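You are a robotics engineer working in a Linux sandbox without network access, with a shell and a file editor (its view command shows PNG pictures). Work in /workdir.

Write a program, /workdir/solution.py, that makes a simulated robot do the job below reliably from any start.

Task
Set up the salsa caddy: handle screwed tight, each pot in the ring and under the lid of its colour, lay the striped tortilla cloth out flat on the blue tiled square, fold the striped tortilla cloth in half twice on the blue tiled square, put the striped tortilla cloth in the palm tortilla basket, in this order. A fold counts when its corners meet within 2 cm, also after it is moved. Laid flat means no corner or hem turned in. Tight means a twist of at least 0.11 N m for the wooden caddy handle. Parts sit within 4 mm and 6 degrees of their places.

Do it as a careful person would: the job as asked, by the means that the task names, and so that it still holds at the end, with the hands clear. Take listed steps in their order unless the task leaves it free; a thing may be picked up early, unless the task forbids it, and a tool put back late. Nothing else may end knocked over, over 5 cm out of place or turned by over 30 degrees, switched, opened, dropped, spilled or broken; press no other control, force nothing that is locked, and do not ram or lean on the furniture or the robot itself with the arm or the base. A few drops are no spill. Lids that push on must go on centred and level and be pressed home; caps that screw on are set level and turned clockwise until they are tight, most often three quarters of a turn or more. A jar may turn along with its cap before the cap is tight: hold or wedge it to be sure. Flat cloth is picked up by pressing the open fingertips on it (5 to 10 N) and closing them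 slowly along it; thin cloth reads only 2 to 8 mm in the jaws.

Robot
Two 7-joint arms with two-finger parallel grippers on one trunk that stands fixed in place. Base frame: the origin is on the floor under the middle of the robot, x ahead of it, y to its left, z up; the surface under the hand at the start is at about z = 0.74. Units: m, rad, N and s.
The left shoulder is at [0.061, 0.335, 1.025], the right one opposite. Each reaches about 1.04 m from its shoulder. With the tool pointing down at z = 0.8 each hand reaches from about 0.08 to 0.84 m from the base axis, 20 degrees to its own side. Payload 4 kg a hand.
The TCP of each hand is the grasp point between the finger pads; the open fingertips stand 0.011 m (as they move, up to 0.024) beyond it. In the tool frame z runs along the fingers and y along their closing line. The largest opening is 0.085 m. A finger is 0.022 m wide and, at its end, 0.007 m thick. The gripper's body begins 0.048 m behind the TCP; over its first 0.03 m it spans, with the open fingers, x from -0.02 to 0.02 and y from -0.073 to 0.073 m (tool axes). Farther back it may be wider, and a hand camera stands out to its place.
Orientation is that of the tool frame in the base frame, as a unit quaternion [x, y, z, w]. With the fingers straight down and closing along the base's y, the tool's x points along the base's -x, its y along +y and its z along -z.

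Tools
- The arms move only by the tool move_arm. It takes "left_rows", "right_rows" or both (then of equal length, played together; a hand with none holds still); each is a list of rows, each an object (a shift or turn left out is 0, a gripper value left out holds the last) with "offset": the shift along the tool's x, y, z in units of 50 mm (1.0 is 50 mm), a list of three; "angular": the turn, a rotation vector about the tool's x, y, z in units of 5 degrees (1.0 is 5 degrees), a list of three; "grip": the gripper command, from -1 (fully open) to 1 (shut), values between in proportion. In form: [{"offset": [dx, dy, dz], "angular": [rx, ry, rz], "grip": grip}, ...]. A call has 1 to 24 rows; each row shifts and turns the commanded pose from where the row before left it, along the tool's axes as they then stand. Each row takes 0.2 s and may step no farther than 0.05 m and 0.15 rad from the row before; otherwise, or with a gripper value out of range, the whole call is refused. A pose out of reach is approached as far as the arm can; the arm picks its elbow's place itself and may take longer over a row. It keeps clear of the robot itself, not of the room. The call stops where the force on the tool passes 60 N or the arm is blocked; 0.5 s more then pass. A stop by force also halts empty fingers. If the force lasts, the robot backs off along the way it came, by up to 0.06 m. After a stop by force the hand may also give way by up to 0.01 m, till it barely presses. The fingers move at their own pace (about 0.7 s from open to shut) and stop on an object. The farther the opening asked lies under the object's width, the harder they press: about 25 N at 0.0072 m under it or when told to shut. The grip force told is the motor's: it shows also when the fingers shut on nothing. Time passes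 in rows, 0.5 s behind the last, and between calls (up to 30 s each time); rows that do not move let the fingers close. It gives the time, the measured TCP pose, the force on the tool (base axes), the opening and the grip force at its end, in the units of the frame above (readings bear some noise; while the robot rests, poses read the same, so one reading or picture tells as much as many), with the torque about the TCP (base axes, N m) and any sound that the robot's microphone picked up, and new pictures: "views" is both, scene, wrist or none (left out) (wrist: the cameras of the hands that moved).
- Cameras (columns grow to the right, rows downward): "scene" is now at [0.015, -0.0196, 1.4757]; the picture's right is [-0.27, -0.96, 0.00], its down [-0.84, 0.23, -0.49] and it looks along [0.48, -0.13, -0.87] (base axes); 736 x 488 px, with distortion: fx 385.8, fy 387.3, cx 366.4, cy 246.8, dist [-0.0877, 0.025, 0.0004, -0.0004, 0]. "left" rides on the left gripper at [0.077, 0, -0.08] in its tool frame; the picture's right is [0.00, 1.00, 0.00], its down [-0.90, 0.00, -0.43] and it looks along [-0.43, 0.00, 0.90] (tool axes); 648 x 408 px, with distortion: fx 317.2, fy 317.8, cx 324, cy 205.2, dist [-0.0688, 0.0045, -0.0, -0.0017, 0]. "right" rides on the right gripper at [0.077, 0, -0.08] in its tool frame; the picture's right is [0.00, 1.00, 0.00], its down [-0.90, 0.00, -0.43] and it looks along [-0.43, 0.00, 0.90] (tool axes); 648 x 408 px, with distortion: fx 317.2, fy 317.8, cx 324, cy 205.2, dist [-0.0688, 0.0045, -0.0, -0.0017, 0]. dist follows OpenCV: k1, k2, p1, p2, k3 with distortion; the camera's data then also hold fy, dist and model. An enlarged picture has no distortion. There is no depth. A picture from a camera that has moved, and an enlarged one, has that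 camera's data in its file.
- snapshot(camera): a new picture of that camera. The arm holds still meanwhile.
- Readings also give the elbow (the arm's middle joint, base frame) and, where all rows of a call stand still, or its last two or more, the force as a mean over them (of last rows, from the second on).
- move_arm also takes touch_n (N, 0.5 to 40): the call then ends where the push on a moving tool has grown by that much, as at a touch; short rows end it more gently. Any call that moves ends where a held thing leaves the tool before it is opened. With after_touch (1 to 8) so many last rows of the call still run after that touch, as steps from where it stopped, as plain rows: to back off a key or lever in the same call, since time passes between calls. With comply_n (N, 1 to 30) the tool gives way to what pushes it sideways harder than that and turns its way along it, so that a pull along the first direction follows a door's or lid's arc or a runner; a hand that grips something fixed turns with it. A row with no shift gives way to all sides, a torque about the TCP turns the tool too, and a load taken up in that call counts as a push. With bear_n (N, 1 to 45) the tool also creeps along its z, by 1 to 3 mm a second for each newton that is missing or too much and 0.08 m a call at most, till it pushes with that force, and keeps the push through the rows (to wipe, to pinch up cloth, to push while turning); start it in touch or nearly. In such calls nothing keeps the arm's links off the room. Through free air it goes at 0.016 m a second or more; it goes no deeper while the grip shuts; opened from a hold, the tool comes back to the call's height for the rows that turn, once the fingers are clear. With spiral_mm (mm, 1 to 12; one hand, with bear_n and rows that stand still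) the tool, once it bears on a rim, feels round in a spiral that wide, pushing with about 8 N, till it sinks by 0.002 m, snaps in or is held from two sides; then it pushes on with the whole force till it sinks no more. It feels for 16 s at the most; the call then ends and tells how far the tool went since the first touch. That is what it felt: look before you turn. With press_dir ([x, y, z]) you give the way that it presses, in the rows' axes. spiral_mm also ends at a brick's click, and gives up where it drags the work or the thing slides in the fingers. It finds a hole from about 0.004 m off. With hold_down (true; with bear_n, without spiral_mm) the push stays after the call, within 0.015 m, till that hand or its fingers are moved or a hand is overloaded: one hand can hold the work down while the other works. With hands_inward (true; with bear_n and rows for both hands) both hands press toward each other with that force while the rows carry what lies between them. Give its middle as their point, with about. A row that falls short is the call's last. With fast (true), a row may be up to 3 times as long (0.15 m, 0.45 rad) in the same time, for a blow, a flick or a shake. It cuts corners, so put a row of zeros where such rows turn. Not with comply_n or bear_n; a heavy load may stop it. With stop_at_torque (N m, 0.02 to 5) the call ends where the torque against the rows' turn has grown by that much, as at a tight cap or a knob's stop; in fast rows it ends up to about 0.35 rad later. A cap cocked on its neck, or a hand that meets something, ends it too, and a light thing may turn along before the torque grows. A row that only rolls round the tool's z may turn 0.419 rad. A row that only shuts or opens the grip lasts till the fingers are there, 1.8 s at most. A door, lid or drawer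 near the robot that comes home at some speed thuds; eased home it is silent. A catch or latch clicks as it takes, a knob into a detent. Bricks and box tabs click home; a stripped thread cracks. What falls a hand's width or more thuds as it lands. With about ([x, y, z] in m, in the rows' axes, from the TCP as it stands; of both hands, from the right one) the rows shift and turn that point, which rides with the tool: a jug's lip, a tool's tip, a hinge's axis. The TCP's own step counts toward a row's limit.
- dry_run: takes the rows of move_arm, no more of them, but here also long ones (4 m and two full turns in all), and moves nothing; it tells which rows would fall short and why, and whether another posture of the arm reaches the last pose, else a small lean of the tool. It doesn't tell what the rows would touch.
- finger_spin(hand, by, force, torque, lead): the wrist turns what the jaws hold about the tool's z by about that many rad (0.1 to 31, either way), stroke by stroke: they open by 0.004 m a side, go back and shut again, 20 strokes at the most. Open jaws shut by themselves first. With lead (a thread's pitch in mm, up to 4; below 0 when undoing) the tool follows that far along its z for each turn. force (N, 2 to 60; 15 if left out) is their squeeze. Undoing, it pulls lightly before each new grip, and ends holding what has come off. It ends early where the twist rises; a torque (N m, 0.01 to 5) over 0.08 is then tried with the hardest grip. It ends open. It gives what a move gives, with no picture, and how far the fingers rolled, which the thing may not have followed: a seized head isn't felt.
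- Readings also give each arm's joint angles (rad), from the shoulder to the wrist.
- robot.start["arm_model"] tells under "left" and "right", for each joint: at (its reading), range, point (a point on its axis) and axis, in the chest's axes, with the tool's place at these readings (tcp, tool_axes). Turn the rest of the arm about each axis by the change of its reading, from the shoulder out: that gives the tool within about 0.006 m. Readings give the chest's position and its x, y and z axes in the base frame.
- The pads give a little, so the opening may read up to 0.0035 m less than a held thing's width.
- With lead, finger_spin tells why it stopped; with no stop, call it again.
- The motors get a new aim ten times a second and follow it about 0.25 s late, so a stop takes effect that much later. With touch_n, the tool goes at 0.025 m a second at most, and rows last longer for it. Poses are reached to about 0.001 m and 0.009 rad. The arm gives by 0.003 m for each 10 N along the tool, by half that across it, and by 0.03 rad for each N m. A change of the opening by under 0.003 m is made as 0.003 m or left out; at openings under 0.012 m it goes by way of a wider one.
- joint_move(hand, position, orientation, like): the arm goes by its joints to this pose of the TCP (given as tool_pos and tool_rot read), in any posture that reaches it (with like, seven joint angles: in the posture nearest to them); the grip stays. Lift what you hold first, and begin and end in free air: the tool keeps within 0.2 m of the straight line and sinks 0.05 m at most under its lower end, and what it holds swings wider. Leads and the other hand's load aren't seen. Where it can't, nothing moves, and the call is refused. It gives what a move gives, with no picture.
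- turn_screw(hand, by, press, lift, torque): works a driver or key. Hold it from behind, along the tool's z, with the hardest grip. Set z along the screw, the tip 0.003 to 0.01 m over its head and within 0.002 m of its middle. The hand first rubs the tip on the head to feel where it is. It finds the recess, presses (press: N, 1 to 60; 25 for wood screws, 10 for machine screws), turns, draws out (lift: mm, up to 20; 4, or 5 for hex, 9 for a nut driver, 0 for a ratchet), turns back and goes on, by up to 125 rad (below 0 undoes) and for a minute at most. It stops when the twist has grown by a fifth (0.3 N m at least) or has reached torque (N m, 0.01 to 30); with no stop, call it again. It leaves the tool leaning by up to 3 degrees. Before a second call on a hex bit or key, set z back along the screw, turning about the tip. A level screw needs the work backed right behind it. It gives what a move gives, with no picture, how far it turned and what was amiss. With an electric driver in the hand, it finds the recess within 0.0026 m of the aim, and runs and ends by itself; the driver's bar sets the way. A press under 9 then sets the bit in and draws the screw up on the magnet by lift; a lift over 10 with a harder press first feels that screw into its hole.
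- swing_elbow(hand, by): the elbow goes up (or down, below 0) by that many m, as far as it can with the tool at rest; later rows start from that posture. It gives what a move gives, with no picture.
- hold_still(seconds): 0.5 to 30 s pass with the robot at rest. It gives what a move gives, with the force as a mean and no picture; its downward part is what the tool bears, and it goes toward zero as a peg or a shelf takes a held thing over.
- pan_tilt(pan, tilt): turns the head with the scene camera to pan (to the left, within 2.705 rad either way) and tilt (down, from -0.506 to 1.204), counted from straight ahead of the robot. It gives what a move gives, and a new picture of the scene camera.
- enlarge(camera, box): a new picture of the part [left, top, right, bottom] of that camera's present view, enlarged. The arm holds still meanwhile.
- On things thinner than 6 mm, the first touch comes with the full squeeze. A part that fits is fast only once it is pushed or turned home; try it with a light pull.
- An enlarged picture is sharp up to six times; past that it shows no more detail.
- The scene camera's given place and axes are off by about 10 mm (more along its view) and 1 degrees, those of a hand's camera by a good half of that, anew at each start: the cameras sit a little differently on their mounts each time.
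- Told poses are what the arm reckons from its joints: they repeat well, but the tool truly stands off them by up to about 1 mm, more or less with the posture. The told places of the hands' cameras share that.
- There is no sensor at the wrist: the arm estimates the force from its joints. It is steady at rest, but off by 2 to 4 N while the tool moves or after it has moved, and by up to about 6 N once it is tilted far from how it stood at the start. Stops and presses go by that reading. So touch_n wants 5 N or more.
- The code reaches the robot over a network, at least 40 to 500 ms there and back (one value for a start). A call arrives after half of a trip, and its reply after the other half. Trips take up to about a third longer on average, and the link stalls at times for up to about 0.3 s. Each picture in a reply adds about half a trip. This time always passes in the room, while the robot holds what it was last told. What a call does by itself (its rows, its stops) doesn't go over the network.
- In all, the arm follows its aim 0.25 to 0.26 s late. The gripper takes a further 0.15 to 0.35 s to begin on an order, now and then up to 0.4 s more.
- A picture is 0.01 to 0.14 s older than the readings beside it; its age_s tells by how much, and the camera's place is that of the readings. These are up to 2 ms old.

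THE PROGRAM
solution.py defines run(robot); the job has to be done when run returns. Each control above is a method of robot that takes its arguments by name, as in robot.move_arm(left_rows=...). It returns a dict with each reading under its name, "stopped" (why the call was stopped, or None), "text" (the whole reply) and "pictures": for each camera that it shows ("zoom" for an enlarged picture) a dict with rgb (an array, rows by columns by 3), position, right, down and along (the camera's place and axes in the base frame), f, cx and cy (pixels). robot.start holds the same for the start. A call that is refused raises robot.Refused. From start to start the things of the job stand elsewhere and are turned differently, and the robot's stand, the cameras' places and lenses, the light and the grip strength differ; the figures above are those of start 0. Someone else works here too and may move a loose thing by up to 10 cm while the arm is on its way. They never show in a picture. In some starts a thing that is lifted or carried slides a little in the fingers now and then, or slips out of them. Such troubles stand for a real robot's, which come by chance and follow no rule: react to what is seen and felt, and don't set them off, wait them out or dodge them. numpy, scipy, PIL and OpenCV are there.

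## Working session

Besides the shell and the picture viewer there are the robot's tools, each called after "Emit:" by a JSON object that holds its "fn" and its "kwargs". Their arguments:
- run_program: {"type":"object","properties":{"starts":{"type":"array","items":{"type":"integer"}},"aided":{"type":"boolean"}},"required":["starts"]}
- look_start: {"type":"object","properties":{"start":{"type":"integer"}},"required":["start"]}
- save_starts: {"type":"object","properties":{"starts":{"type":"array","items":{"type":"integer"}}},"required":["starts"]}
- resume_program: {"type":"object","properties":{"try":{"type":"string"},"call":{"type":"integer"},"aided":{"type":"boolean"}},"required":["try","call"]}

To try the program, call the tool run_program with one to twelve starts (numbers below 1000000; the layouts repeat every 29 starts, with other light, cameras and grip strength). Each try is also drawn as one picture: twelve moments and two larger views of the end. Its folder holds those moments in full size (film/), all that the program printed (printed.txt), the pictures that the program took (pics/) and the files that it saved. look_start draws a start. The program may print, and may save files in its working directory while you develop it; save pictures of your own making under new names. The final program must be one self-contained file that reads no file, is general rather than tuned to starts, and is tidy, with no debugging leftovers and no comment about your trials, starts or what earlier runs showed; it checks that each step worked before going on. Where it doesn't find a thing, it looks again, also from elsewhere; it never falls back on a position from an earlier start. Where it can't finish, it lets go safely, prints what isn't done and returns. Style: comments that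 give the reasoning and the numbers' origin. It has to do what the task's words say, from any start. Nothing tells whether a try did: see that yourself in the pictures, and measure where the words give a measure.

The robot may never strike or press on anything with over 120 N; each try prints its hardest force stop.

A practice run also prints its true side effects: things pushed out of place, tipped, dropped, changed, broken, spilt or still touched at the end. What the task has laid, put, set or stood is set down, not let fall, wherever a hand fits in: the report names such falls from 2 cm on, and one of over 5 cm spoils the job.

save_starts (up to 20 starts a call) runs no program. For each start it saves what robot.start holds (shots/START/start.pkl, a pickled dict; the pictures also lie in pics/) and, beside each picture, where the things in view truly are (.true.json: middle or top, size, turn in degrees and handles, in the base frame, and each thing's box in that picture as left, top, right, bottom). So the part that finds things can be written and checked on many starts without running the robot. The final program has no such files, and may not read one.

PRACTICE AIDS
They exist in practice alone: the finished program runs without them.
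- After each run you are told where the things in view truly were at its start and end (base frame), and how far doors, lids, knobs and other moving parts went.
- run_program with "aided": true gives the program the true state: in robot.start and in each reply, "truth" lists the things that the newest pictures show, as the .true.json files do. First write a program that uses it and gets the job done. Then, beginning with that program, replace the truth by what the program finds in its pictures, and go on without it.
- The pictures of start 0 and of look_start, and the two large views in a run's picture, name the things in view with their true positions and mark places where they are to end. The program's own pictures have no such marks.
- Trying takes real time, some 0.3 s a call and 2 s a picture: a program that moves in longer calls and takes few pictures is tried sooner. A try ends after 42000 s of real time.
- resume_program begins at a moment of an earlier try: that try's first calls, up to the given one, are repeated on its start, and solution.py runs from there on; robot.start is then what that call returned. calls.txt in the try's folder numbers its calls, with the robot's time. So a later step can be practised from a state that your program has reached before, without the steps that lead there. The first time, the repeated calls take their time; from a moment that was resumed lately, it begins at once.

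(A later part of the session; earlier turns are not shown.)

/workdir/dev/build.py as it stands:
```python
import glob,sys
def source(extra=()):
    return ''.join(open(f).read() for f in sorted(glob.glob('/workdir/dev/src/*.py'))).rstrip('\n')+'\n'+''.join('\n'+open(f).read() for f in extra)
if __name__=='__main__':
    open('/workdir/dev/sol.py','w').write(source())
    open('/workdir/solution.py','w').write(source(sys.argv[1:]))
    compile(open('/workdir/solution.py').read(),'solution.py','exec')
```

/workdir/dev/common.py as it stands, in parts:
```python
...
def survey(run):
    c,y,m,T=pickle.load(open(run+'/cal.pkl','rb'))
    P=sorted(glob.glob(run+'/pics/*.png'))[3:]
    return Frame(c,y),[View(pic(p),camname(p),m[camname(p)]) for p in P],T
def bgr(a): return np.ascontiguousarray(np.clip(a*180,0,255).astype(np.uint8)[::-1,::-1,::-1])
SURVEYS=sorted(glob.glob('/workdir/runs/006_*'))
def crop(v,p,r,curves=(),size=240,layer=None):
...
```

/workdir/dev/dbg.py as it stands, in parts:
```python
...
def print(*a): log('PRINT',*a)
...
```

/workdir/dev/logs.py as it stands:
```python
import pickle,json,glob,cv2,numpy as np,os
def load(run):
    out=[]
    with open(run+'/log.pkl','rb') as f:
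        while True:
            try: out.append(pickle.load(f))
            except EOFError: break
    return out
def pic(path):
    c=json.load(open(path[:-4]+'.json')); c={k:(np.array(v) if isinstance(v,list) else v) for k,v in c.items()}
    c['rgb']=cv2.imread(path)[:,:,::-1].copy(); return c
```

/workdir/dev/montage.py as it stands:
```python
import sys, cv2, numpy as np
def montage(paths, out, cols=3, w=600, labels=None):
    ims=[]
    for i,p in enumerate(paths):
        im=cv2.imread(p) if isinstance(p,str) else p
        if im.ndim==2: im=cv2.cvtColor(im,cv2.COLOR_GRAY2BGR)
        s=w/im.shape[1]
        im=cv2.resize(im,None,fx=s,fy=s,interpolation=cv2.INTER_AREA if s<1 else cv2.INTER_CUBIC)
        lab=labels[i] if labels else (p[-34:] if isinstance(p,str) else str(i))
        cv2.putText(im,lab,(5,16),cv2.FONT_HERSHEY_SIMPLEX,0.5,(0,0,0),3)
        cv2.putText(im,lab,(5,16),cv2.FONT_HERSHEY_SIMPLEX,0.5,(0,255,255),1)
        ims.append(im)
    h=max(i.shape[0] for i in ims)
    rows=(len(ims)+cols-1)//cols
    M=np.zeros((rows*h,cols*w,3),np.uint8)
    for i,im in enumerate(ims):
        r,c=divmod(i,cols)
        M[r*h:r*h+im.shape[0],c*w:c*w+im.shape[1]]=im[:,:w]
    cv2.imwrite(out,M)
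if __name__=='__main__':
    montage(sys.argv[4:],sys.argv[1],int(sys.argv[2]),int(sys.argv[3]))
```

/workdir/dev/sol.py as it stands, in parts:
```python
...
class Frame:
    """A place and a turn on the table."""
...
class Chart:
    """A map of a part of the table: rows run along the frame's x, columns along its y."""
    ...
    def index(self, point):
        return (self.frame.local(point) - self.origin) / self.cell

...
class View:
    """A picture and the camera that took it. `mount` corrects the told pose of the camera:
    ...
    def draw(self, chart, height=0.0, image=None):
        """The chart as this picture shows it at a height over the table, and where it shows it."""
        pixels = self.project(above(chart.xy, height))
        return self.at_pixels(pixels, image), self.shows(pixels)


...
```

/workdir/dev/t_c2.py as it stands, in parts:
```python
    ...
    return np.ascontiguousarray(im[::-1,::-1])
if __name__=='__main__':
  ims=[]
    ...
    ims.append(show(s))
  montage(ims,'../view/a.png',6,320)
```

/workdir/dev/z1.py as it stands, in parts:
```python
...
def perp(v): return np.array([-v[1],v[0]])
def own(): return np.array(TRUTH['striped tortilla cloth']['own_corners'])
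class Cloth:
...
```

Emit:
{"fn": "run_program", "kwargs": {"starts": [8,14,16,17,18,24], "aided": true}}

```text
start 8: the program ran to its end; ended at 309 s after 92 calls; force stops 1, the hardest at 66 N; side effects: tortilla basket was pushed out of place; tortilla basket is still touched; tortilla cloth is still touched; picture: runs/011_start8/film.png
truly, at the start (base frame, m): stone caddy base middle [0.637, -0.368, 0.756], turned -7.0 degrees; red salsa pot middle [0.423, -0.16, 0.766], turned 4.0 degrees; red pot lid middle [0.299, -0.345, 0.763], turned 1.0 degrees; green salsa pot middle [0.415, -0.289, 0.769], turned -90.0 degrees; green pot lid middle [0.327, -0.442, 0.763], turned 97.0 degrees; white cream pot middle [0.415, -0.367, 0.769], turned -90.0 degrees; white pot lid middle [0.335, -0.166, 0.761], turned -10.0 degrees; wooden caddy handle middle [0.405, -0.445, 0.81], turned -90.0 degrees; striped tortilla cloth middle [0.662, 0.36, 0.757], its own corners [[0.783, 0.338, 0.747], [0.729, 0.413, 0.741], [0.598, 0.288, 0.741], [0.707, 0.346, 0.761]], 24% lying open; blue tiled square top [0.465, 0.03, 0.74], turned 90.0 degrees; tortilla basket top [0.375, 0.336, 0.745], turned -92.0 degrees; purple prep board middle [0.375, -0.325, 0.744], turned -90.0 degrees; palm tortilla basket middle [0.375, 0.336, 0.76], turned -92.0 degrees; caddy leaflet middle [0.851, 0.068, 0.873], turned -84.0 degrees
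truly, at the end (base frame, m): stone caddy base middle [0.637, -0.368, 0.756], turned -7.0 degrees; red salsa pot middle [0.423, -0.16, 0.766], turned 4.0 degrees; red pot lid middle [0.299, -0.345, 0.763], turned 1.0 degrees; green salsa pot middle [0.415, -0.289, 0.769], turned -90.0 degrees; green pot lid middle [0.327, -0.442, 0.763], turned 97.0 degrees; white cream pot middle [0.415, -0.367, 0.769], turned -90.0 degrees; white pot lid middle [0.335, -0.166, 0.761], turned -10.0 degrees; wooden caddy handle middle [0.405, -0.445, 0.81], turned -90.0 degrees; striped tortilla cloth middle [0.446, -0.07, 0.753], its own corners [[0.407, -0.09, 0.741], [0.303, 0.004, 0.744], [0.417, -0.107, 0.741], [0.594, -0.116, 0.741]], 46% lying open; blue tiled square top [0.465, 0.03, 0.74], turned 90.0 degrees; tortilla basket top [0.642, 0.279, 0.745], turned -113.0 degrees; palm tortilla basket middle [0.642, 0.279, 0.76], turned -113.0 degrees; caddy leaflet middle [0.861, 0.064, 0.873], turned -86.0 degrees; purple prep board middle [0.375, -0.325, 0.744], turned -90.0 degrees

start 14: the program ran to its end; ended at 126 s after 44 calls; force stops 1, the hardest at 63 N; side effects: tortilla cloth is still touched; picture: runs/011_start14/film.png
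truly, at the start (base frame, m): stone caddy base middle [0.559, -0.22, 0.756], turned -84.0 degrees; red salsa pot middle [0.363, -0.186, 0.769], turned 141.0 degrees; red pot lid middle [0.283, -0.288, 0.763], turned -88.0 degrees; green salsa pot middle [0.275, -0.47, 0.769], turned 65.0 degrees; green pot lid middle [0.285, -0.366, 0.763], turned -88.0 degrees; white cream pot middle [0.365, -0.363, 0.769], turned -88.0 degrees; white pot lid middle [0.28, -0.21, 0.763], turned -88.0 degrees; wooden caddy handle middle [0.357, -0.442, 0.81], turned -88.0 degrees; striped tortilla cloth middle [0.605, 0.383, 0.756], its own corners [[0.729, 0.35, 0.766], [0.675, 0.429, 0.743], [0.564, 0.349, 0.747], [0.629, 0.351, 0.747]], 24% lying open; blue tiled square top [0.415, 0.03, 0.74], turned 90.0 degrees; tortilla basket top [0.34, 0.361, 0.745], turned -88.0 degrees; purple prep board middle [0.324, -0.322, 0.744], turned -88.0 degrees; caddy leaflet middle [0.821, -0.075, 0.873], turned -90.0 degrees; palm tortilla basket middle [0.34, 0.361, 0.76], turned -88.0 degrees
truly, at the end (base frame, m): stone caddy base middle [0.559, -0.22, 0.756], turned -84.0 degrees; red salsa pot middle [0.363, -0.186, 0.769], turned 141.0 degrees; red pot lid middle [0.283, -0.288, 0.763], turned -88.0 degrees; green salsa pot middle [0.275, -0.47, 0.769], turned 65.0 degrees; green pot lid middle [0.285, -0.366, 0.763], turned -88.0 degrees; white cream pot middle [0.365, -0.363, 0.769], turned -88.0 degrees; white pot lid middle [0.28, -0.21, 0.763], turned -88.0 degrees; wooden caddy handle middle [0.357, -0.442, 0.81], turned -88.0 degrees; striped tortilla cloth middle [0.38, 0.034, 0.748], its own corners [[0.287, -0.016, 0.741], [0.298, 0.153, 0.741], [0.521, 0.109, 0.741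], [0.467, -0.117, 0.741]], 55% lying open; blue tiled square top [0.415, 0.03, 0.74], turned 90.0 degrees; tortilla basket top [0.34, 0.361, 0.745], turned -88.0 degrees; palm tortilla basket middle [0.34, 0.361, 0.76], turned -88.0 degrees; purple prep board middle [0.324, -0.322, 0.744], turned -88.0 degrees

start 16: the program ran to its end; ended at 491 s after 130 calls; force stops 0; side effects: none; picture: runs/011_start16/film.png
truly, at the start (base frame, m): stone caddy base middle [0.585, -0.22, 0.756], turned -90.0 degrees; red salsa pot middle [0.423, -0.136, 0.769], turned -94.0 degrees; red pot lid middle [0.322, -0.246, 0.763], turned -91.0 degrees; green salsa pot middle [0.402, -0.247, 0.769], turned -91.0 degrees; green pot lid middle [0.276, -0.32, 0.762], turned -172.0 degrees; white cream pot middle [0.401, -0.325, 0.769], turned -91.0 degrees; white pot lid middle [0.323, -0.168, 0.763], turned -91.0 degrees; wooden caddy handle middle [0.39, -0.403, 0.81], turned -91.0 degrees; striped tortilla cloth middle [0.668, 0.474, 0.757], its own corners [[0.78, 0.442, 0.75], [0.714, 0.498, 0.742], [0.664, 0.479, 0.771], [0.723, 0.442, 0.779]], 20% lying open; blue tiled square top [0.465, 0.08, 0.74], turned 90.0 degrees; tortilla basket top [0.393, 0.397, 0.745], turned -87.0 degrees; palm tortilla basket middle [0.393, 0.397, 0.76], turned -87.0 degrees; purple prep board middle [0.362, -0.283, 0.744], turned -91.0 degrees
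truly, at the end (base frame, m): stone caddy base middle [0.585, -0.22, 0.756], turned -90.0 degrees; red salsa pot middle [0.423, -0.136, 0.769], turned -94.0 degrees; red pot lid middle [0.322, -0.246, 0.763], turned -91.0 degrees; green salsa pot middle [0.402, -0.247, 0.769], turned -91.0 degrees; green pot lid middle [0.276, -0.32, 0.762], turned -172.0 degrees; white cream pot middle [0.401, -0.325, 0.769], turned -91.0 degrees; white pot lid middle [0.323, -0.168, 0.763], turned -91.0 degrees; wooden caddy handle middle [0.39, -0.403, 0.81], turned -91.0 degrees; striped tortilla cloth middle [0.494, 0.066, 0.743], its own corners [[0.376, -0.08, 0.741], [0.364, 0.186, 0.741], [0.632, 0.201, 0.744], [0.587, -0.064, 0.741]], 90% lying open; blue tiled square top [0.465, 0.08, 0.74], turned 90.0 degrees; tortilla basket top [0.393, 0.397, 0.745], turned -87.0 degrees; caddy leaflet middle [0.835, 0.104, 0.873], turned -86.0 degrees; palm tortilla basket middle [0.393, 0.397, 0.76], turned -87.0 degrees; purple prep board middle [0.362, -0.283, 0.744], turned -91.0 degrees

start 17: the program ran to its end; ended at 397 s after 113 calls; force stops 0; side effects: none; picture: runs/011_start17/film.png
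truly, at the start (base frame, m): stone caddy base middle [0.546, -0.374, 0.756], turned 176.0 degrees; red salsa pot middle [0.387, -0.33, 0.769], turned 163.0 degrees; red pot lid middle [0.286, -0.434, 0.763], turned -91.0 degrees; green salsa pot middle [0.366, -0.435, 0.769], turned -91.0 degrees; white cream pot middle [0.365, -0.513, 0.769], turned -91.0 degrees; white pot lid middle [0.283, -0.349, 0.763], turned -58.0 degrees; wooden caddy handle middle [0.355, -0.591, 0.81], turned -91.0 degrees; striped tortilla cloth middle [0.617, 0.272, 0.758], its own corners [[0.746, 0.277, 0.743], [0.654, 0.31, 0.741], [0.538, 0.228, 0.741], [0.678, 0.244, 0.774]], 20% lying open; blue tiled square top [0.415, -0.12, 0.74], turned 90.0 degrees; tortilla basket top [0.332, 0.186, 0.745], turned -96.0 degrees; palm tortilla basket middle [0.332, 0.186, 0.76], turned -96.0 degrees; purple prep board middle [0.326, -0.471, 0.744], turned -91.0 degrees; caddy leaflet middle [0.814, -0.194, 0.873], turned -81.0 degrees
truly, at the end (base frame, m): stone caddy base middle [0.546, -0.374, 0.756], turned 176.0 degrees; red salsa pot middle [0.387, -0.33, 0.769], turned 163.0 degrees; red pot lid middle [0.286, -0.434, 0.763], turned -91.0 degrees; green salsa pot middle [0.366, -0.435, 0.769], turned -91.0 degrees; green pot lid middle [0.279, -0.573, 0.763], turned -56.0 degrees; white cream pot middle [0.365, -0.513, 0.769], turned -91.0 degrees; white pot lid middle [0.283, -0.349, 0.763], turned -58.0 degrees; wooden caddy handle middle [0.355, -0.591, 0.81], turned -91.0 degrees; striped tortilla cloth middle [0.443, -0.125, 0.743], its own corners [[0.3, 0.02, 0.741], [0.558, -0.007, 0.748], [0.574, -0.242, 0.741], [0.301, -0.27, 0.751]], 93% lying open; blue tiled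 square top [0.415, -0.12, 0.74], turned 90.0 degrees; tortilla basket top [0.313, 0.197, 0.745], turned -96.0 degrees; caddy leaflet middle [0.814, -0.194, 0.873], turned -81.0 degrees; palm tortilla basket middle [0.313, 0.197, 0.76], turned -96.0 degrees; purple prep board middle [0.326, -0.471, 0.744], turned -91.0 degrees

start 18: the program ran to its end; ended at 65 s after 29 calls; force stops 0; side effects: tortilla cloth is still touched; picture: runs/011_start18/film.png
truly, at the start (base frame, m): stone caddy base middle [0.658, -0.358, 0.756], turned 92.0 degrees; red salsa pot middle [0.455, -0.256, 0.765], turned -4.0 degrees; red pot lid middle [0.373, -0.584, 0.761], turned -153.0 degrees; green salsa pot middle [0.499, -0.383, 0.769], turned 38.0 degrees; green pot lid middle [0.346, -0.379, 0.763], turned 87.0 degrees; white cream pot middle [0.395, -0.47, 0.769], turned -126.0 degrees; white pot lid middle [0.37, -0.291, 0.763], turned 167.0 degrees; wooden caddy handle middle [0.455, -0.545, 0.81], turned -90.0 degrees; striped tortilla cloth middle [0.707, 0.329, 0.756], its own corners [[0.773, 0.249, 0.741], [0.765, 0.332, 0.744], [0.699, 0.348, 0.766], [0.747, 0.293, 0.77]], 21% lying open; blue tiled square top [0.515, -0.07, 0.74], turned 90.0 degrees; tortilla basket top [0.446, 0.239, 0.745], turned -95.0 degrees; purple prep board middle [0.425, -0.425, 0.744], turned -90.0 degrees; palm tortilla basket middle [0.446, 0.239, 0.76], turned -95.0 degrees; caddy leaflet middle [0.897, -0.24, 0.873], turned -91.0 degrees
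truly, at the end (base frame, m): stone caddy base middle [0.658, -0.358, 0.756], turned 92.0 degrees; red salsa pot middle [0.455, -0.256, 0.765], turned -4.0 degrees; red pot lid middle [0.373, -0.584, 0.761], turned -153.0 degrees; green salsa pot middle [0.499, -0.383, 0.769], turned 38.0 degrees; green pot lid middle [0.346, -0.379, 0.763], turned 87.0 degrees; white cream pot middle [0.395, -0.47, 0.769], turned -126.0 degrees; white pot lid middle [0.37, -0.291, 0.763], turned 167.0 degrees; wooden caddy handle middle [0.455, -0.545, 0.81], turned -90.0 degrees; striped tortilla cloth middle [0.704, 0.324, 0.753], its own corners [[0.764, 0.246, 0.742], [0.767, 0.328, 0.743], [0.7, 0.335, 0.75], [0.749, 0.296, 0.773]], 20% lying open; blue tiled square top [0.515, -0.07, 0.74], turned 90.0 degrees; tortilla basket top [0.446, 0.239, 0.745], turned -95.0 degrees; palm tortilla basket middle [0.446, 0.239, 0.76], turned -95.0 degrees; purple prep board middle [0.425, -0.425, 0.744], turned -90.0 degrees

start 24: the program ran to its end; ended at 158 s after 59 calls; force stops 0; side effects: tortilla cloth is still touched; picture: runs/011_start24/film.png
truly, at the start (base frame, m): stone caddy base middle [0.603, -0.378, 0.756], turned -107.0 degrees; red salsa pot middle [0.461, -0.173, 0.765], turned 123.0 degrees; red pot lid middle [0.323, -0.286, 0.763], turned -90.0 degrees; green salsa pot middle [0.274, -0.446, 0.767], turned -102.0 degrees; green pot lid middle [0.322, -0.364, 0.763], turned -90.0 degrees; white cream pot middle [0.402, -0.365, 0.769], turned -90.0 degrees; white pot lid middle [0.323, -0.208, 0.763], turned -90.0 degrees; wooden caddy handle middle [0.392, -0.443, 0.81], turned -90.0 degrees; striped tortilla cloth middle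 [0.652, 0.429, 0.758], its own corners [[0.774, 0.419, 0.741], [0.714, 0.461, 0.747], [0.612, 0.415, 0.741], [0.701, 0.394, 0.767]], 20% lying open; blue tiled square top [0.465, 0.03, 0.74], turned 90.0 degrees; tortilla basket top [0.385, 0.345, 0.745], turned -89.0 degrees; palm tortilla basket middle [0.385, 0.345, 0.76], turned -89.0 degrees; purple prep board middle [0.362, -0.322, 0.744], turned -90.0 degrees; caddy leaflet middle [0.848, 0.004, 0.873], turned -97.0 degrees
truly, at the end (base frame, m): stone caddy base middle [0.603, -0.378, 0.756], turned -107.0 degrees; red salsa pot middle [0.461, -0.173, 0.765], turned 123.0 degrees; red pot lid middle [0.323, -0.286, 0.763], turned -90.0 degrees; green salsa pot middle [0.274, -0.446, 0.767], turned -102.0 degrees; green pot lid middle [0.322, -0.364, 0.763], turned -90.0 degrees; white cream pot middle [0.402, -0.365, 0.769], turned -90.0 degrees; white pot lid middle [0.323, -0.208, 0.763], turned -90.0 degrees; wooden caddy handle middle [0.392, -0.443, 0.81], turned -90.0 degrees; striped tortilla cloth middle [0.435, 0.074, 0.752], its own corners [[0.505, 0.228, 0.791], [0.325, 0.15, 0.749], [0.339, -0.09, 0.741], [0.591, -0.034, 0.741]], 75% lying open; blue tiled square top [0.465, 0.03, 0.74], turned 90.0 degrees; tortilla basket top [0.385, 0.345, 0.745], turned -89.0 degrees; palm tortilla basket middle [0.385, 0.345, 0.76], turned -89.0 degrees; caddy leaflet middle [0.848, 0.004, 0.873], turned -97.0 degrees; purple prep board middle [0.362, -0.322, 0.744], turned -90.0 degrees
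```

```bash
cd /workdir/dev; cat > looks.py <<'E'
from common import *
def tile(run,f,size=300):
    c,y,m,T=pickle.load(open(run+'/cal.pkl','rb')); sq=Frame(c,y)
    tag,p,t=pickle.load(open(f,'rb')); v=View(p,'scene',m['scene'])
    if tag.startswith('*'):
        im=p['rgb'][:,:,::-1]; w=im.shape[0]; x=(im.shape[1]-w)//2; return cv2.resize(im[:,x:x+w],(size,size),interpolation=cv2.INTER_AREA),tag
    ch=Chart(sq,(-.24,.26),(-.22,.28),.5/size); im=np.ascontiguousarray(np.clip(v.draw(ch,.003)[0]*180,0,255).astype(np.uint8)[:,:,::-1])
    for q in (t or {}).get('own_corners',()): cv2.circle(im,tuple(int(round(a)) for a in ch.index(q)[::-1]),3,(0,220,0),1)
    return np.ascontiguousarray(im[::-1,::-1]),tag
if __name__=='__main__':
    cols,size,which=int(sys.argv[1]),int(sys.argv[2]),sys.argv[3]; ims=[];L=[]
    for r in sys.argv[4:]:
      for run in sorted(glob.glob('/workdir/runs/'+r)):
        for f in sorted(glob.glob(run+'/look*.pkl')):
            im,tag=tile(run,f,size)
            if which=='all' or (which=='flat' and not tag.startswith('*')) or any(tag.startswith(w) for w in which.split(',')): ims.append(im); L.append(run.split('start')[-1]+':'+f[-6:-4]+tag)
    montage(ims,'../view/a.png',cols,size,L)
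E
for s in 8 14 16 17 18 24; do echo == $s; grep "NOTE var\|NOTE stre\|NOTE pinch\|NOTE spread" ../runs/011_start$s/out.txt | sed 's/np.float64//g; s/array//g; s/NOTE //' | cut -c1-150 | head -14; tail -2 ../runs/011_start$s/out.txt | cut -c1-200; done; python3 looks.py 9 215 all '011_start[82]*' 011_start14 011_start16 011_start17
```

```text
== 8
var 3 0.014 1
pinch [('left', 0.0053, (0.7695), ([-0.31, -0.1 ,  5.18]))]
pinch [('left', 0.0, (0.7652), ([0.33, 0.05, 2.41]))]
spread d 0.162 body 1 way -1 merit 0.030
pinch [('left', 0.0023, (0.7664), ([-0.61, -0.62,  5.16])), ('right', 0.0017, (0.7654), ([-0.86,  0.27,  4.39]))]
stretched True 0.239 [([ 0.5, -2.8,  1.4]), ([-1.2,  2.9,  1.5])]
spread d 0.221 body 1 way -1 merit 0.038
pinch [('left', 0.0032, (0.766), ([-0.21, -0.46,  5.24])), ('right', 0.0097, (0.766), ([-1.39,  0.85,  4.63]))]
stretched True 0.238 [([-1.1, -2.2, -0.3]), ([-1.6,  2.3,  0.5])]
pinch [('left', 0.0057, (0.7658), ([-0.53, -1.48,  4.79]))]
spread d 0.177 body 1 way -1 merit 0.038
pinch [('left', 0.0084, (0.7654), ([-0.48,  0.67,  5.44])), ('right', 0.0021, (0.7657), ([-0.87, -0.32,  5.23]))]
stretched True 0.261 [([ 0.2, -3.3,  0.3]), ([0. , 4.5, 0.1])]
spread d 0.238 body -1 way 1 merit 0.038
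<run_path>.Trouble: stopped in row 20 (left hand): the force on the tool passed its limit at 66 N (the readings are from after the stop); the commanded pose is now the measured one

== 14
var 5 0.03 1
pinch [('left', 0.0088, (0.7667), ([-0.6 ,  0.21,  4.83]))]
spread d 0.132 body 1 way -1 merit -0.017
pinch [('left', 0.002, (0.7652), ([ 5.42, 17.04,  5.55])), ('right', 0.002, (0.7666), ([ -4.97, -18.16,   5.38]))]
stretched True 0.152 [([ 1.2, -0.2,  1.2]), ([ 0.3, -1.5, -0.4])]
<run_path>.Trouble: stopped in row 20 (left hand): the force on the tool passed its limit at 63 N (the readings are from after the stop) (hand on the other arm); the commanded pose is now the measured

== 16
var 2 0.03 0
pinch [('left', 0.0032, (0.768), ([-0.85,  0.42,  4.66]))]
pinch [('left', 0.0, (0.7658), ([1.02, 0.2 , 1.87]))]
spread d 0.149 body 1 way -1 merit -0.000
pinch [('left', 0.0, (0.7663), ([ 1.5 , -0.18,  0.25])), ('right', 0.0036, (0.7668), ([-0.05, -0.82,  4.15]))]
stretched False 0.312 [([-1.2, -0.9,  1.9]), ([-1. ,  0.9,  0.2])]
spread d 0.192 body -1 way 1 merit 0.038
pinch [('left', 0.0017, (0.766), ([ 0.04, -0.02,  0.67])), ('right', 0.0021, (0.7667), ([-0.86, -0.2 ,  2.98]))]
stretched True 0.259 [([ 0.4, -2.7,  1.6]), ([-0.7,  2.5,  0.1])]
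spread d 0.240 body 1 way -1 merit 0.038
pinch [('left', 0.0021, (0.7653), ([ 0.75, -0.99,  4.75])), ('right', 0.0021, (0.7651), ([-1.68,  0.36,  3.94]))]
stretched True 0.248 [([ 0. , -2.9,  1.3]), ([ 0.4,  2.1, -1.6])]
spread d 0.208 body 1 way -1 merit 0.038
pinch [('left', 0.0021, (0.7654), ([-0.02, -0.13,  3.08])), ('right', 0.0021, (0.7655), ([ 0.19, -0.16,  0.21]))]
<run_path>.Trouble: not flat

== 17
var 4 0.022 1
pinch [('left', 0.0067, (0.7679), ([0.46, 0.09, 5.28]))]
pinch [('left', 0.0037, (0.7657), ([0.15, 0.07, 5.18]))]
spread d 0.260 body 1 way 1 merit 0.038
pinch [('left', 0.0056, (0.7664), ([-0.62,  1.18,  4.97])), ('right', 0.0, (0.7647), ([0.  , 0.85, 5.31]))]
stretched False 0.412 [([-0.7, -1. , -1.2]), ([0.9, 0.9, 0.5])]
pinch [('left', 0.0363, (0.7773), ([1.31, 3.07, 6.04]))]
pinch [('left', 0.0022, (0.7661), ([0.28, 0.69, 3.96]))]
pinch [('left', 0.003, (0.7662), ([0.06, 0.86, 4.33]))]
spread d 0.161 body -1 way 1 merit 0.009
pinch [('left', 0.0019, (0.7656), ([-0.61,  0.33,  5.14])), ('right', 0.0019, (0.7646), ([-0.07,  1.43,  4.51]))]
stretched True 0.232 [([ 0.3, -2.5,  0.3]), ([ 0.2,  2.3, -0.1])]
spread d 0.241 body 1 way -1 merit 0.038
pinch [('left', 0.0019, (0.7655), ([-0.66,  0.2 ,  5.13])), ('right', 0.0019, (0.765), ([ 0.14, -0.29,  4.81]))]
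<run_path>.Trouble: not flat

== 18
var 4 0.022 1
<run_path>.Trouble: stopped in row 14 (left hand): the held thing left the tool; the commanded pose is now the measured one

== 24
var 4 0.022 1
pinch [('left', 0.0027, (0.7689), ([0.85, 1.28, 5.13]))]
pinch [('left', 0.0023, (0.7657), ([1.05, 0.98, 4.66]))]
spread d 0.184 body 1 way -1 merit 0.038
pinch [('left', 0.0019, (0.7663), ([0.93, 0.2 , 4.47])), ('right', 0.0015, (0.7652), ([-0.44, -0.14,  3.56]))]
stretched True 0.256 [([ 1.2, -1.9, -0.8]), ([-0.2,  3.1,  1.2])]
spread d 0.255 body -1 way 1 merit 0.038
pinch [('left', 0.0019, (0.7658), ([0.77, 0.85, 4.68])), ('right', 0.0008, (0.7649), ([-0.61, -0.31,  3.61]))]
<run_path>.Trouble: stopped in row 3 (right hand): the held thing left the tool; the commanded pose is now the measured one
```

View /workdir/view/a.png

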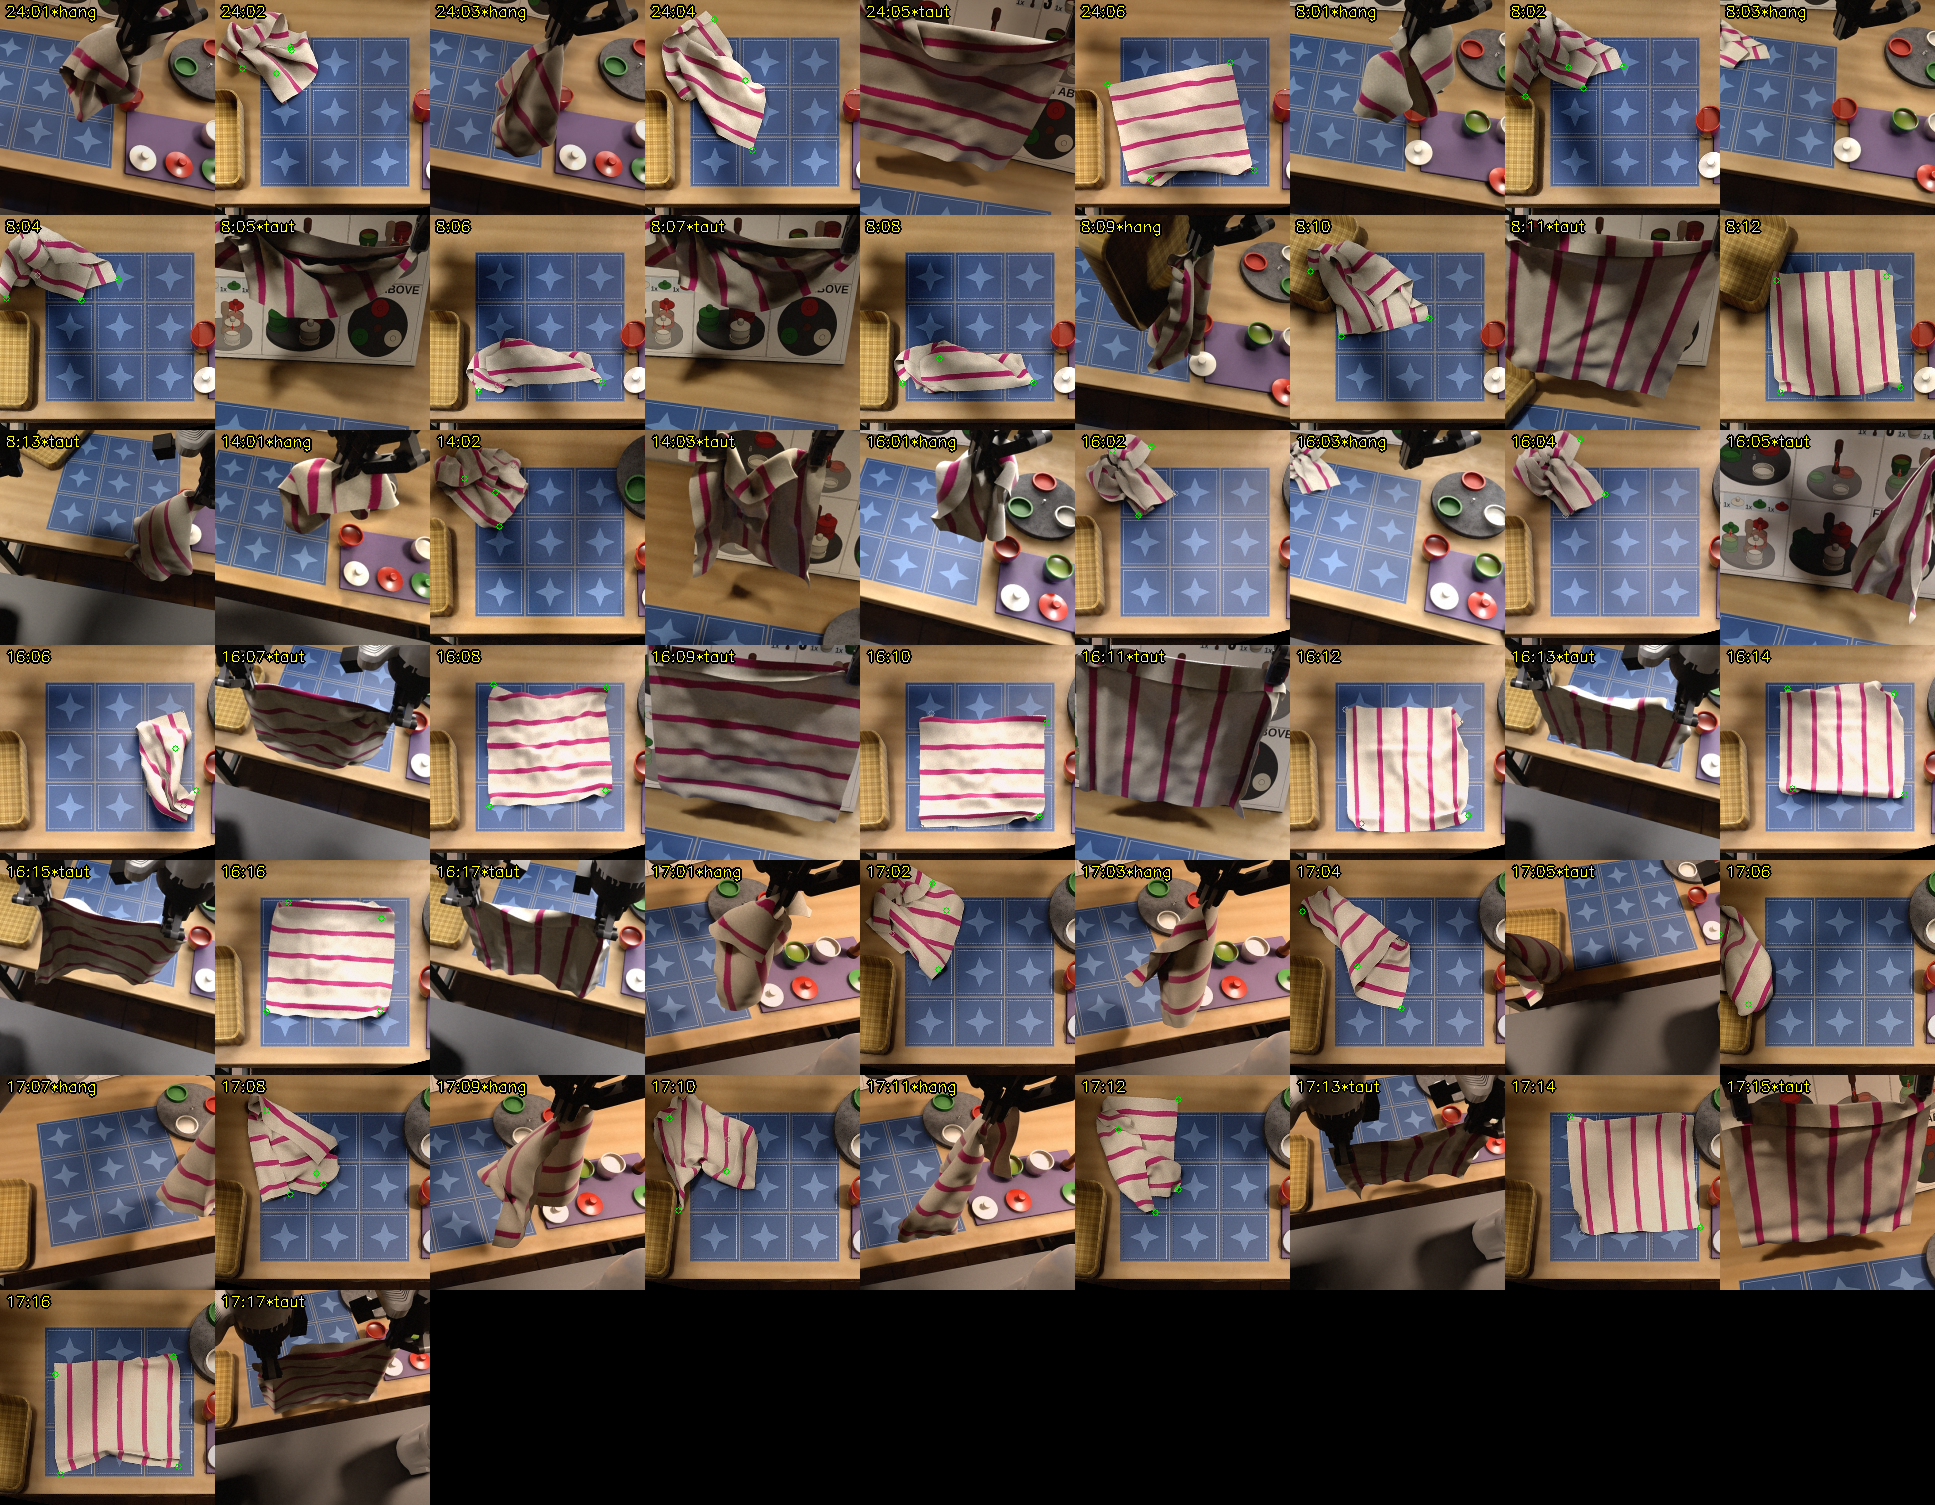

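```bash
cd /workdir/dev; python3 - <<'E'
from looks import *
ims=[];L=[]
for s,k in ((24,6),(8,12),(16,8),(16,10),(16,12),(17,14),(17,16),(16,16)):
    run=f'/workdir/runs/011_start{s}'; im,tag=tile(run,f'{run}/look{k:02d}.pkl',600); ims.append(im[60:560,70:570]); L.append(f'{s}:{k}')
    t=pickle.load(open(f'{run}/look{k:02d}.pkl','rb'))[2]; C=np.array(t['own_corners']); print(s,k,np.linalg.norm(C-np.roll(C,1,0),axis=1),t['lies_open'],t['top_z'])
montage(ims,'../view/a.png',4,480,L)
E
sed -n '/NOTE spread d 0.184/,$p' ../runs/011_start24/out.txt | cut -c1-250 | head -30; cat ../runs/011_start24/calls.txt | tail -12
```

```text
24 6 [0.292 0.244 0.242 0.256] 0.83 0.761
8 12 [0.26  0.28  0.263 0.258] 0.93 0.772
16 8 [0.262 0.238 0.273 0.283] 0.82 0.762
16 10 [0.267 0.219 0.274 0.266] 0.83 0.758
16 12 [0.218 0.249 0.269 0.277] 0.9 0.761
17 14 [0.276 0.259 0.261 0.279] 0.86 0.768
17 16 [0.233 0.277 0.256 0.275] 0.8 0.769
16 16 [0.219 0.213 0.264 0.259] 0.87 0.764
NOTE spread d 0.184 body 1 way -1 merit 0.038
  #47 move_arm t=120.0 real=324  l[15] p=[0.5139, 0.2161, 0.776] F=[0.2, 1.3, 0.8] Mz=0.12 o=0.0403 g=0.1 q7=-1.154 e=[0.333, 0.2589, 1.337] r[15] p=[0.4035, 0.0652, 0.7753] F=[0.5, -0.1, 2.1] Mz=-0.12 o=0.0403 g=0.0 q7=0.136 e=[0.3122, -0.14, 1.3031
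  #48 move_arm t=125.3 real=348 {'bear_n': 6} l[16] p=[0.5141, 0.216, 0.7663] F=[-0.1, 0.2, 5.8] Mz=-0.01 o=0.0019 g=18.9 q7=-1.152 e=[0.3378, 0.2569, 1.3321] r[16] p=[0.4043, 0.0663, 0.7652] F=[0.0, -0.4, 5.5] Mz=-0.09 o=0.0015 g=19.5 q7=0.127 e=[0.
NOTE pinch [('left', 0.0019, np.float64(0.7663), array([0.93, 0.2 , 4.47])), ('right', 0.0015, np.float64(0.7652), array([-0.44, -0.14,  3.56]))]
  #49 move_arm t=128.7 real=362  l[13] p=[0.4652, 0.1295, 1.0914] F=[1.4, 0.4, -1.9] Mz=-0.24 o=0.0019 g=18.5 q7=-1.972 e=[0.1799, 0.2589, 1.422] r[13] p=[0.4667, -0.0714, 1.0907] F=[-0.5, 0.6, 0.4] Mz=-0.15 o=0.0015 g=19.4 q7=0.838 e=[0.2381, -0.286
  #50 move_arm t=131.4 real=374 {'touch_n': 5} l[15] p=[0.4646, 0.1656, 1.0925] F=[1.2, -1.9, -0.8] Mz=-0.08 o=0.0019 g=18.7 q7=-1.895 e=[0.1699, 0.274, 1.427] r[15] p=[0.4651, -0.0905, 1.0921] F=[-0.2, 3.1, 1.2] Mz=-0.04 o=0.0015 g=18.9 q7=0.878 e=[
NOTE stretched True 0.256 [array([ 1.2, -1.9, -0.8]), array([-0.2,  3.1,  1.2])]
  #51 move_arm t=134.4 real=386  l[10] p=[0.6658, 0.1535, 1.0739] F=[1.0, 1.1, -0.7] Mz=-0.09 o=0.0019 g=18.4 q7=-1.817 e=[0.3728, 0.2311, 1.2878] r[10] p=[0.6647, -0.0941, 1.0736] F=[-0.6, -0.7, 0.7] Mz=-0.08 o=0.0015 g=19.2 q7=1.127 e=[0.3791, -0.2
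  #52 enlarge scene
NOTE peek 5 taut [0.0019, 0.0015] [[214, 182, 110], [200, 105, 309], [202, -138, 290], [198, -81, 60]]
  #53 move_arm t=139.5 real=409  l[20] p=[0.3309, 0.1523, 0.7703] F=[2.5, 1.7, -0.7] Mz=0.15 o=0.0019 g=19.2 q7=-1.937 e=[0.2419, 0.193, 1.3788] r[20] p=[0.3319, -0.0908, 0.7695] F=[0.2, -0.2, 3.3] Mz=-0.17 o=0.0015 g=18.6 q7=0.443 e=[0.28, -0.214, 1
  #54 move_arm t=142.8 real=418  l[9] p=[0.3307, 0.1521, 0.8302] F=[0.6, 1.3, -1.5] Mz=0.0 o=0.0399 g=0.0 q7=-1.983 e=[0.1879, 0.2231, 1.411] r[9] p=[0.3315, -0.0913, 0.8287] F=[-0.7, -0.5, 0.8] Mz=-0.14 o=0.0403 g=0.0 q7=0.52 e=[0.245, -0.2532, 1.39
  #55 move_arm t=146.7 real=422  l[16] p=[0.4597, 0.378, 1.0506] F=[0.1, -0.2, -0.3] Mz=0.01 o=0.0399 g=0.0 q7=0.204 e=[0.1588, 0.3239, 1.434] r[16] p=[0.4603, -0.3432, 1.0506] F=[-1.2, -1.4, 1.7] Mz=-0.26 o=0.0403 g=0.1 q7=0.017 e=[0.1539, -0.3431, 
  #56 enlarge scene
NOTE look 6  area 0.79 0.83 0.761 [[63, 204, 1], [-159, 102, 9], [-137, -139, 1], [113, -84, 1]]
NOTE true [0, 2, 3] 2
NOTE spread d 0.255 body -1 way 1 merit 0.038
  #57 move_arm t=151.1 real=426  l[17] p=[0.507, 0.2124, 0.7752] F=[-0.1, 0.6, 1.2] Mz=0.19 o=0.0399 g=0.1 q7=0.974 e=[0.334, 0.2701, 1.338] r[17] p=[0.5509, -0.0376, 0.7783] F=[-0.4, -0.4, 1.5] Mz=0.01 o=0.0403 g=0.1 q7=-1.977 e=[0.3318, -0.1461, 1.
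  #58 move_arm t=157.0 real=442 {'bear_n': 6} l[16] p=[0.5065, 0.2116, 0.7658] F=[0.3, 0.2, 6.5] Mz=-0.01 o=0.0019 g=15.9 q7=0.976 e=[0.339, 0.27, 1.3339] r[16] p=[0.5513, -0.0373, 0.7649] F=[-0.3, 0.7, 5.3] Mz=0.03 o=0.0008 g=22.0 q7=-1.974 e=[0.335
NOTE pinch [('left', 0.0019, np.float64(0.7658), array([0.77, 0.85, 4.68])), ('right', 0.0008, np.float64(0.7649), array([-0.61, -0.31,  3.61]))]
  #59 move_arm t=158.2 real=446  l[12] p=[0.5064, 0.2118, 0.83] F=[0.1, 0.5, -1.1] Mz=-0.14 o=0.0019 g=15.8 q7=0.976 e=[0.3011, 0.2809, 1.3659] r[12] p=[0.5506, -0.0391, 0.8307] F=[-0.5, 0.2, 1.0] Mz=-0.06 o=0.0 g=17.7 q7=-1.983 e=[0.314, -0.1559, 1.
Traceback (most recent call last):
  File "solution.py", line 1281, in run
    s=c.flatten()
  File "solution.py", line 1251, in flatten
    ends,way,span=self.spread(self.grip(a,b.point),self.grip(b,a.point),0.31); lead=np.mean(ends,axis=0); hung=0
                  ~~~~~~~~~~~^^^^^^^^^^^^^^^^^^^^^^^^^^^^^^^^^^^^^^^^^^^^^^^^
  File "solution.py", line 1222, in spread
    rig.move(Leg({h:self.tips_at(h,G[h][0],0.15,Y[h]) for h in HANDS},0.15),Leg(at(0,0.33,span),0.15))
    ~~~~~~~~^^^^^^^^^^^^^^^^^^^^^^^^^^^^^^^^^^^^^^^^^^^^^^^^^^^^^^^^^^^^^^^^^^^^^^^^^^^^^^^^^^^^^^^^^^
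48 125.3 s move_arm
49 128.7 s move_arm
50 131.4 s move_arm
51 134.4 s move_arm
52 134.6 s enlarge
53 139.5 s move_arm
54 142.8 s move_arm
55 146.7 s move_arm
56 146.8 s enlarge
57 151.1 s move_arm
58 157.0 s move_arm
59 158.2 s move_arm
```

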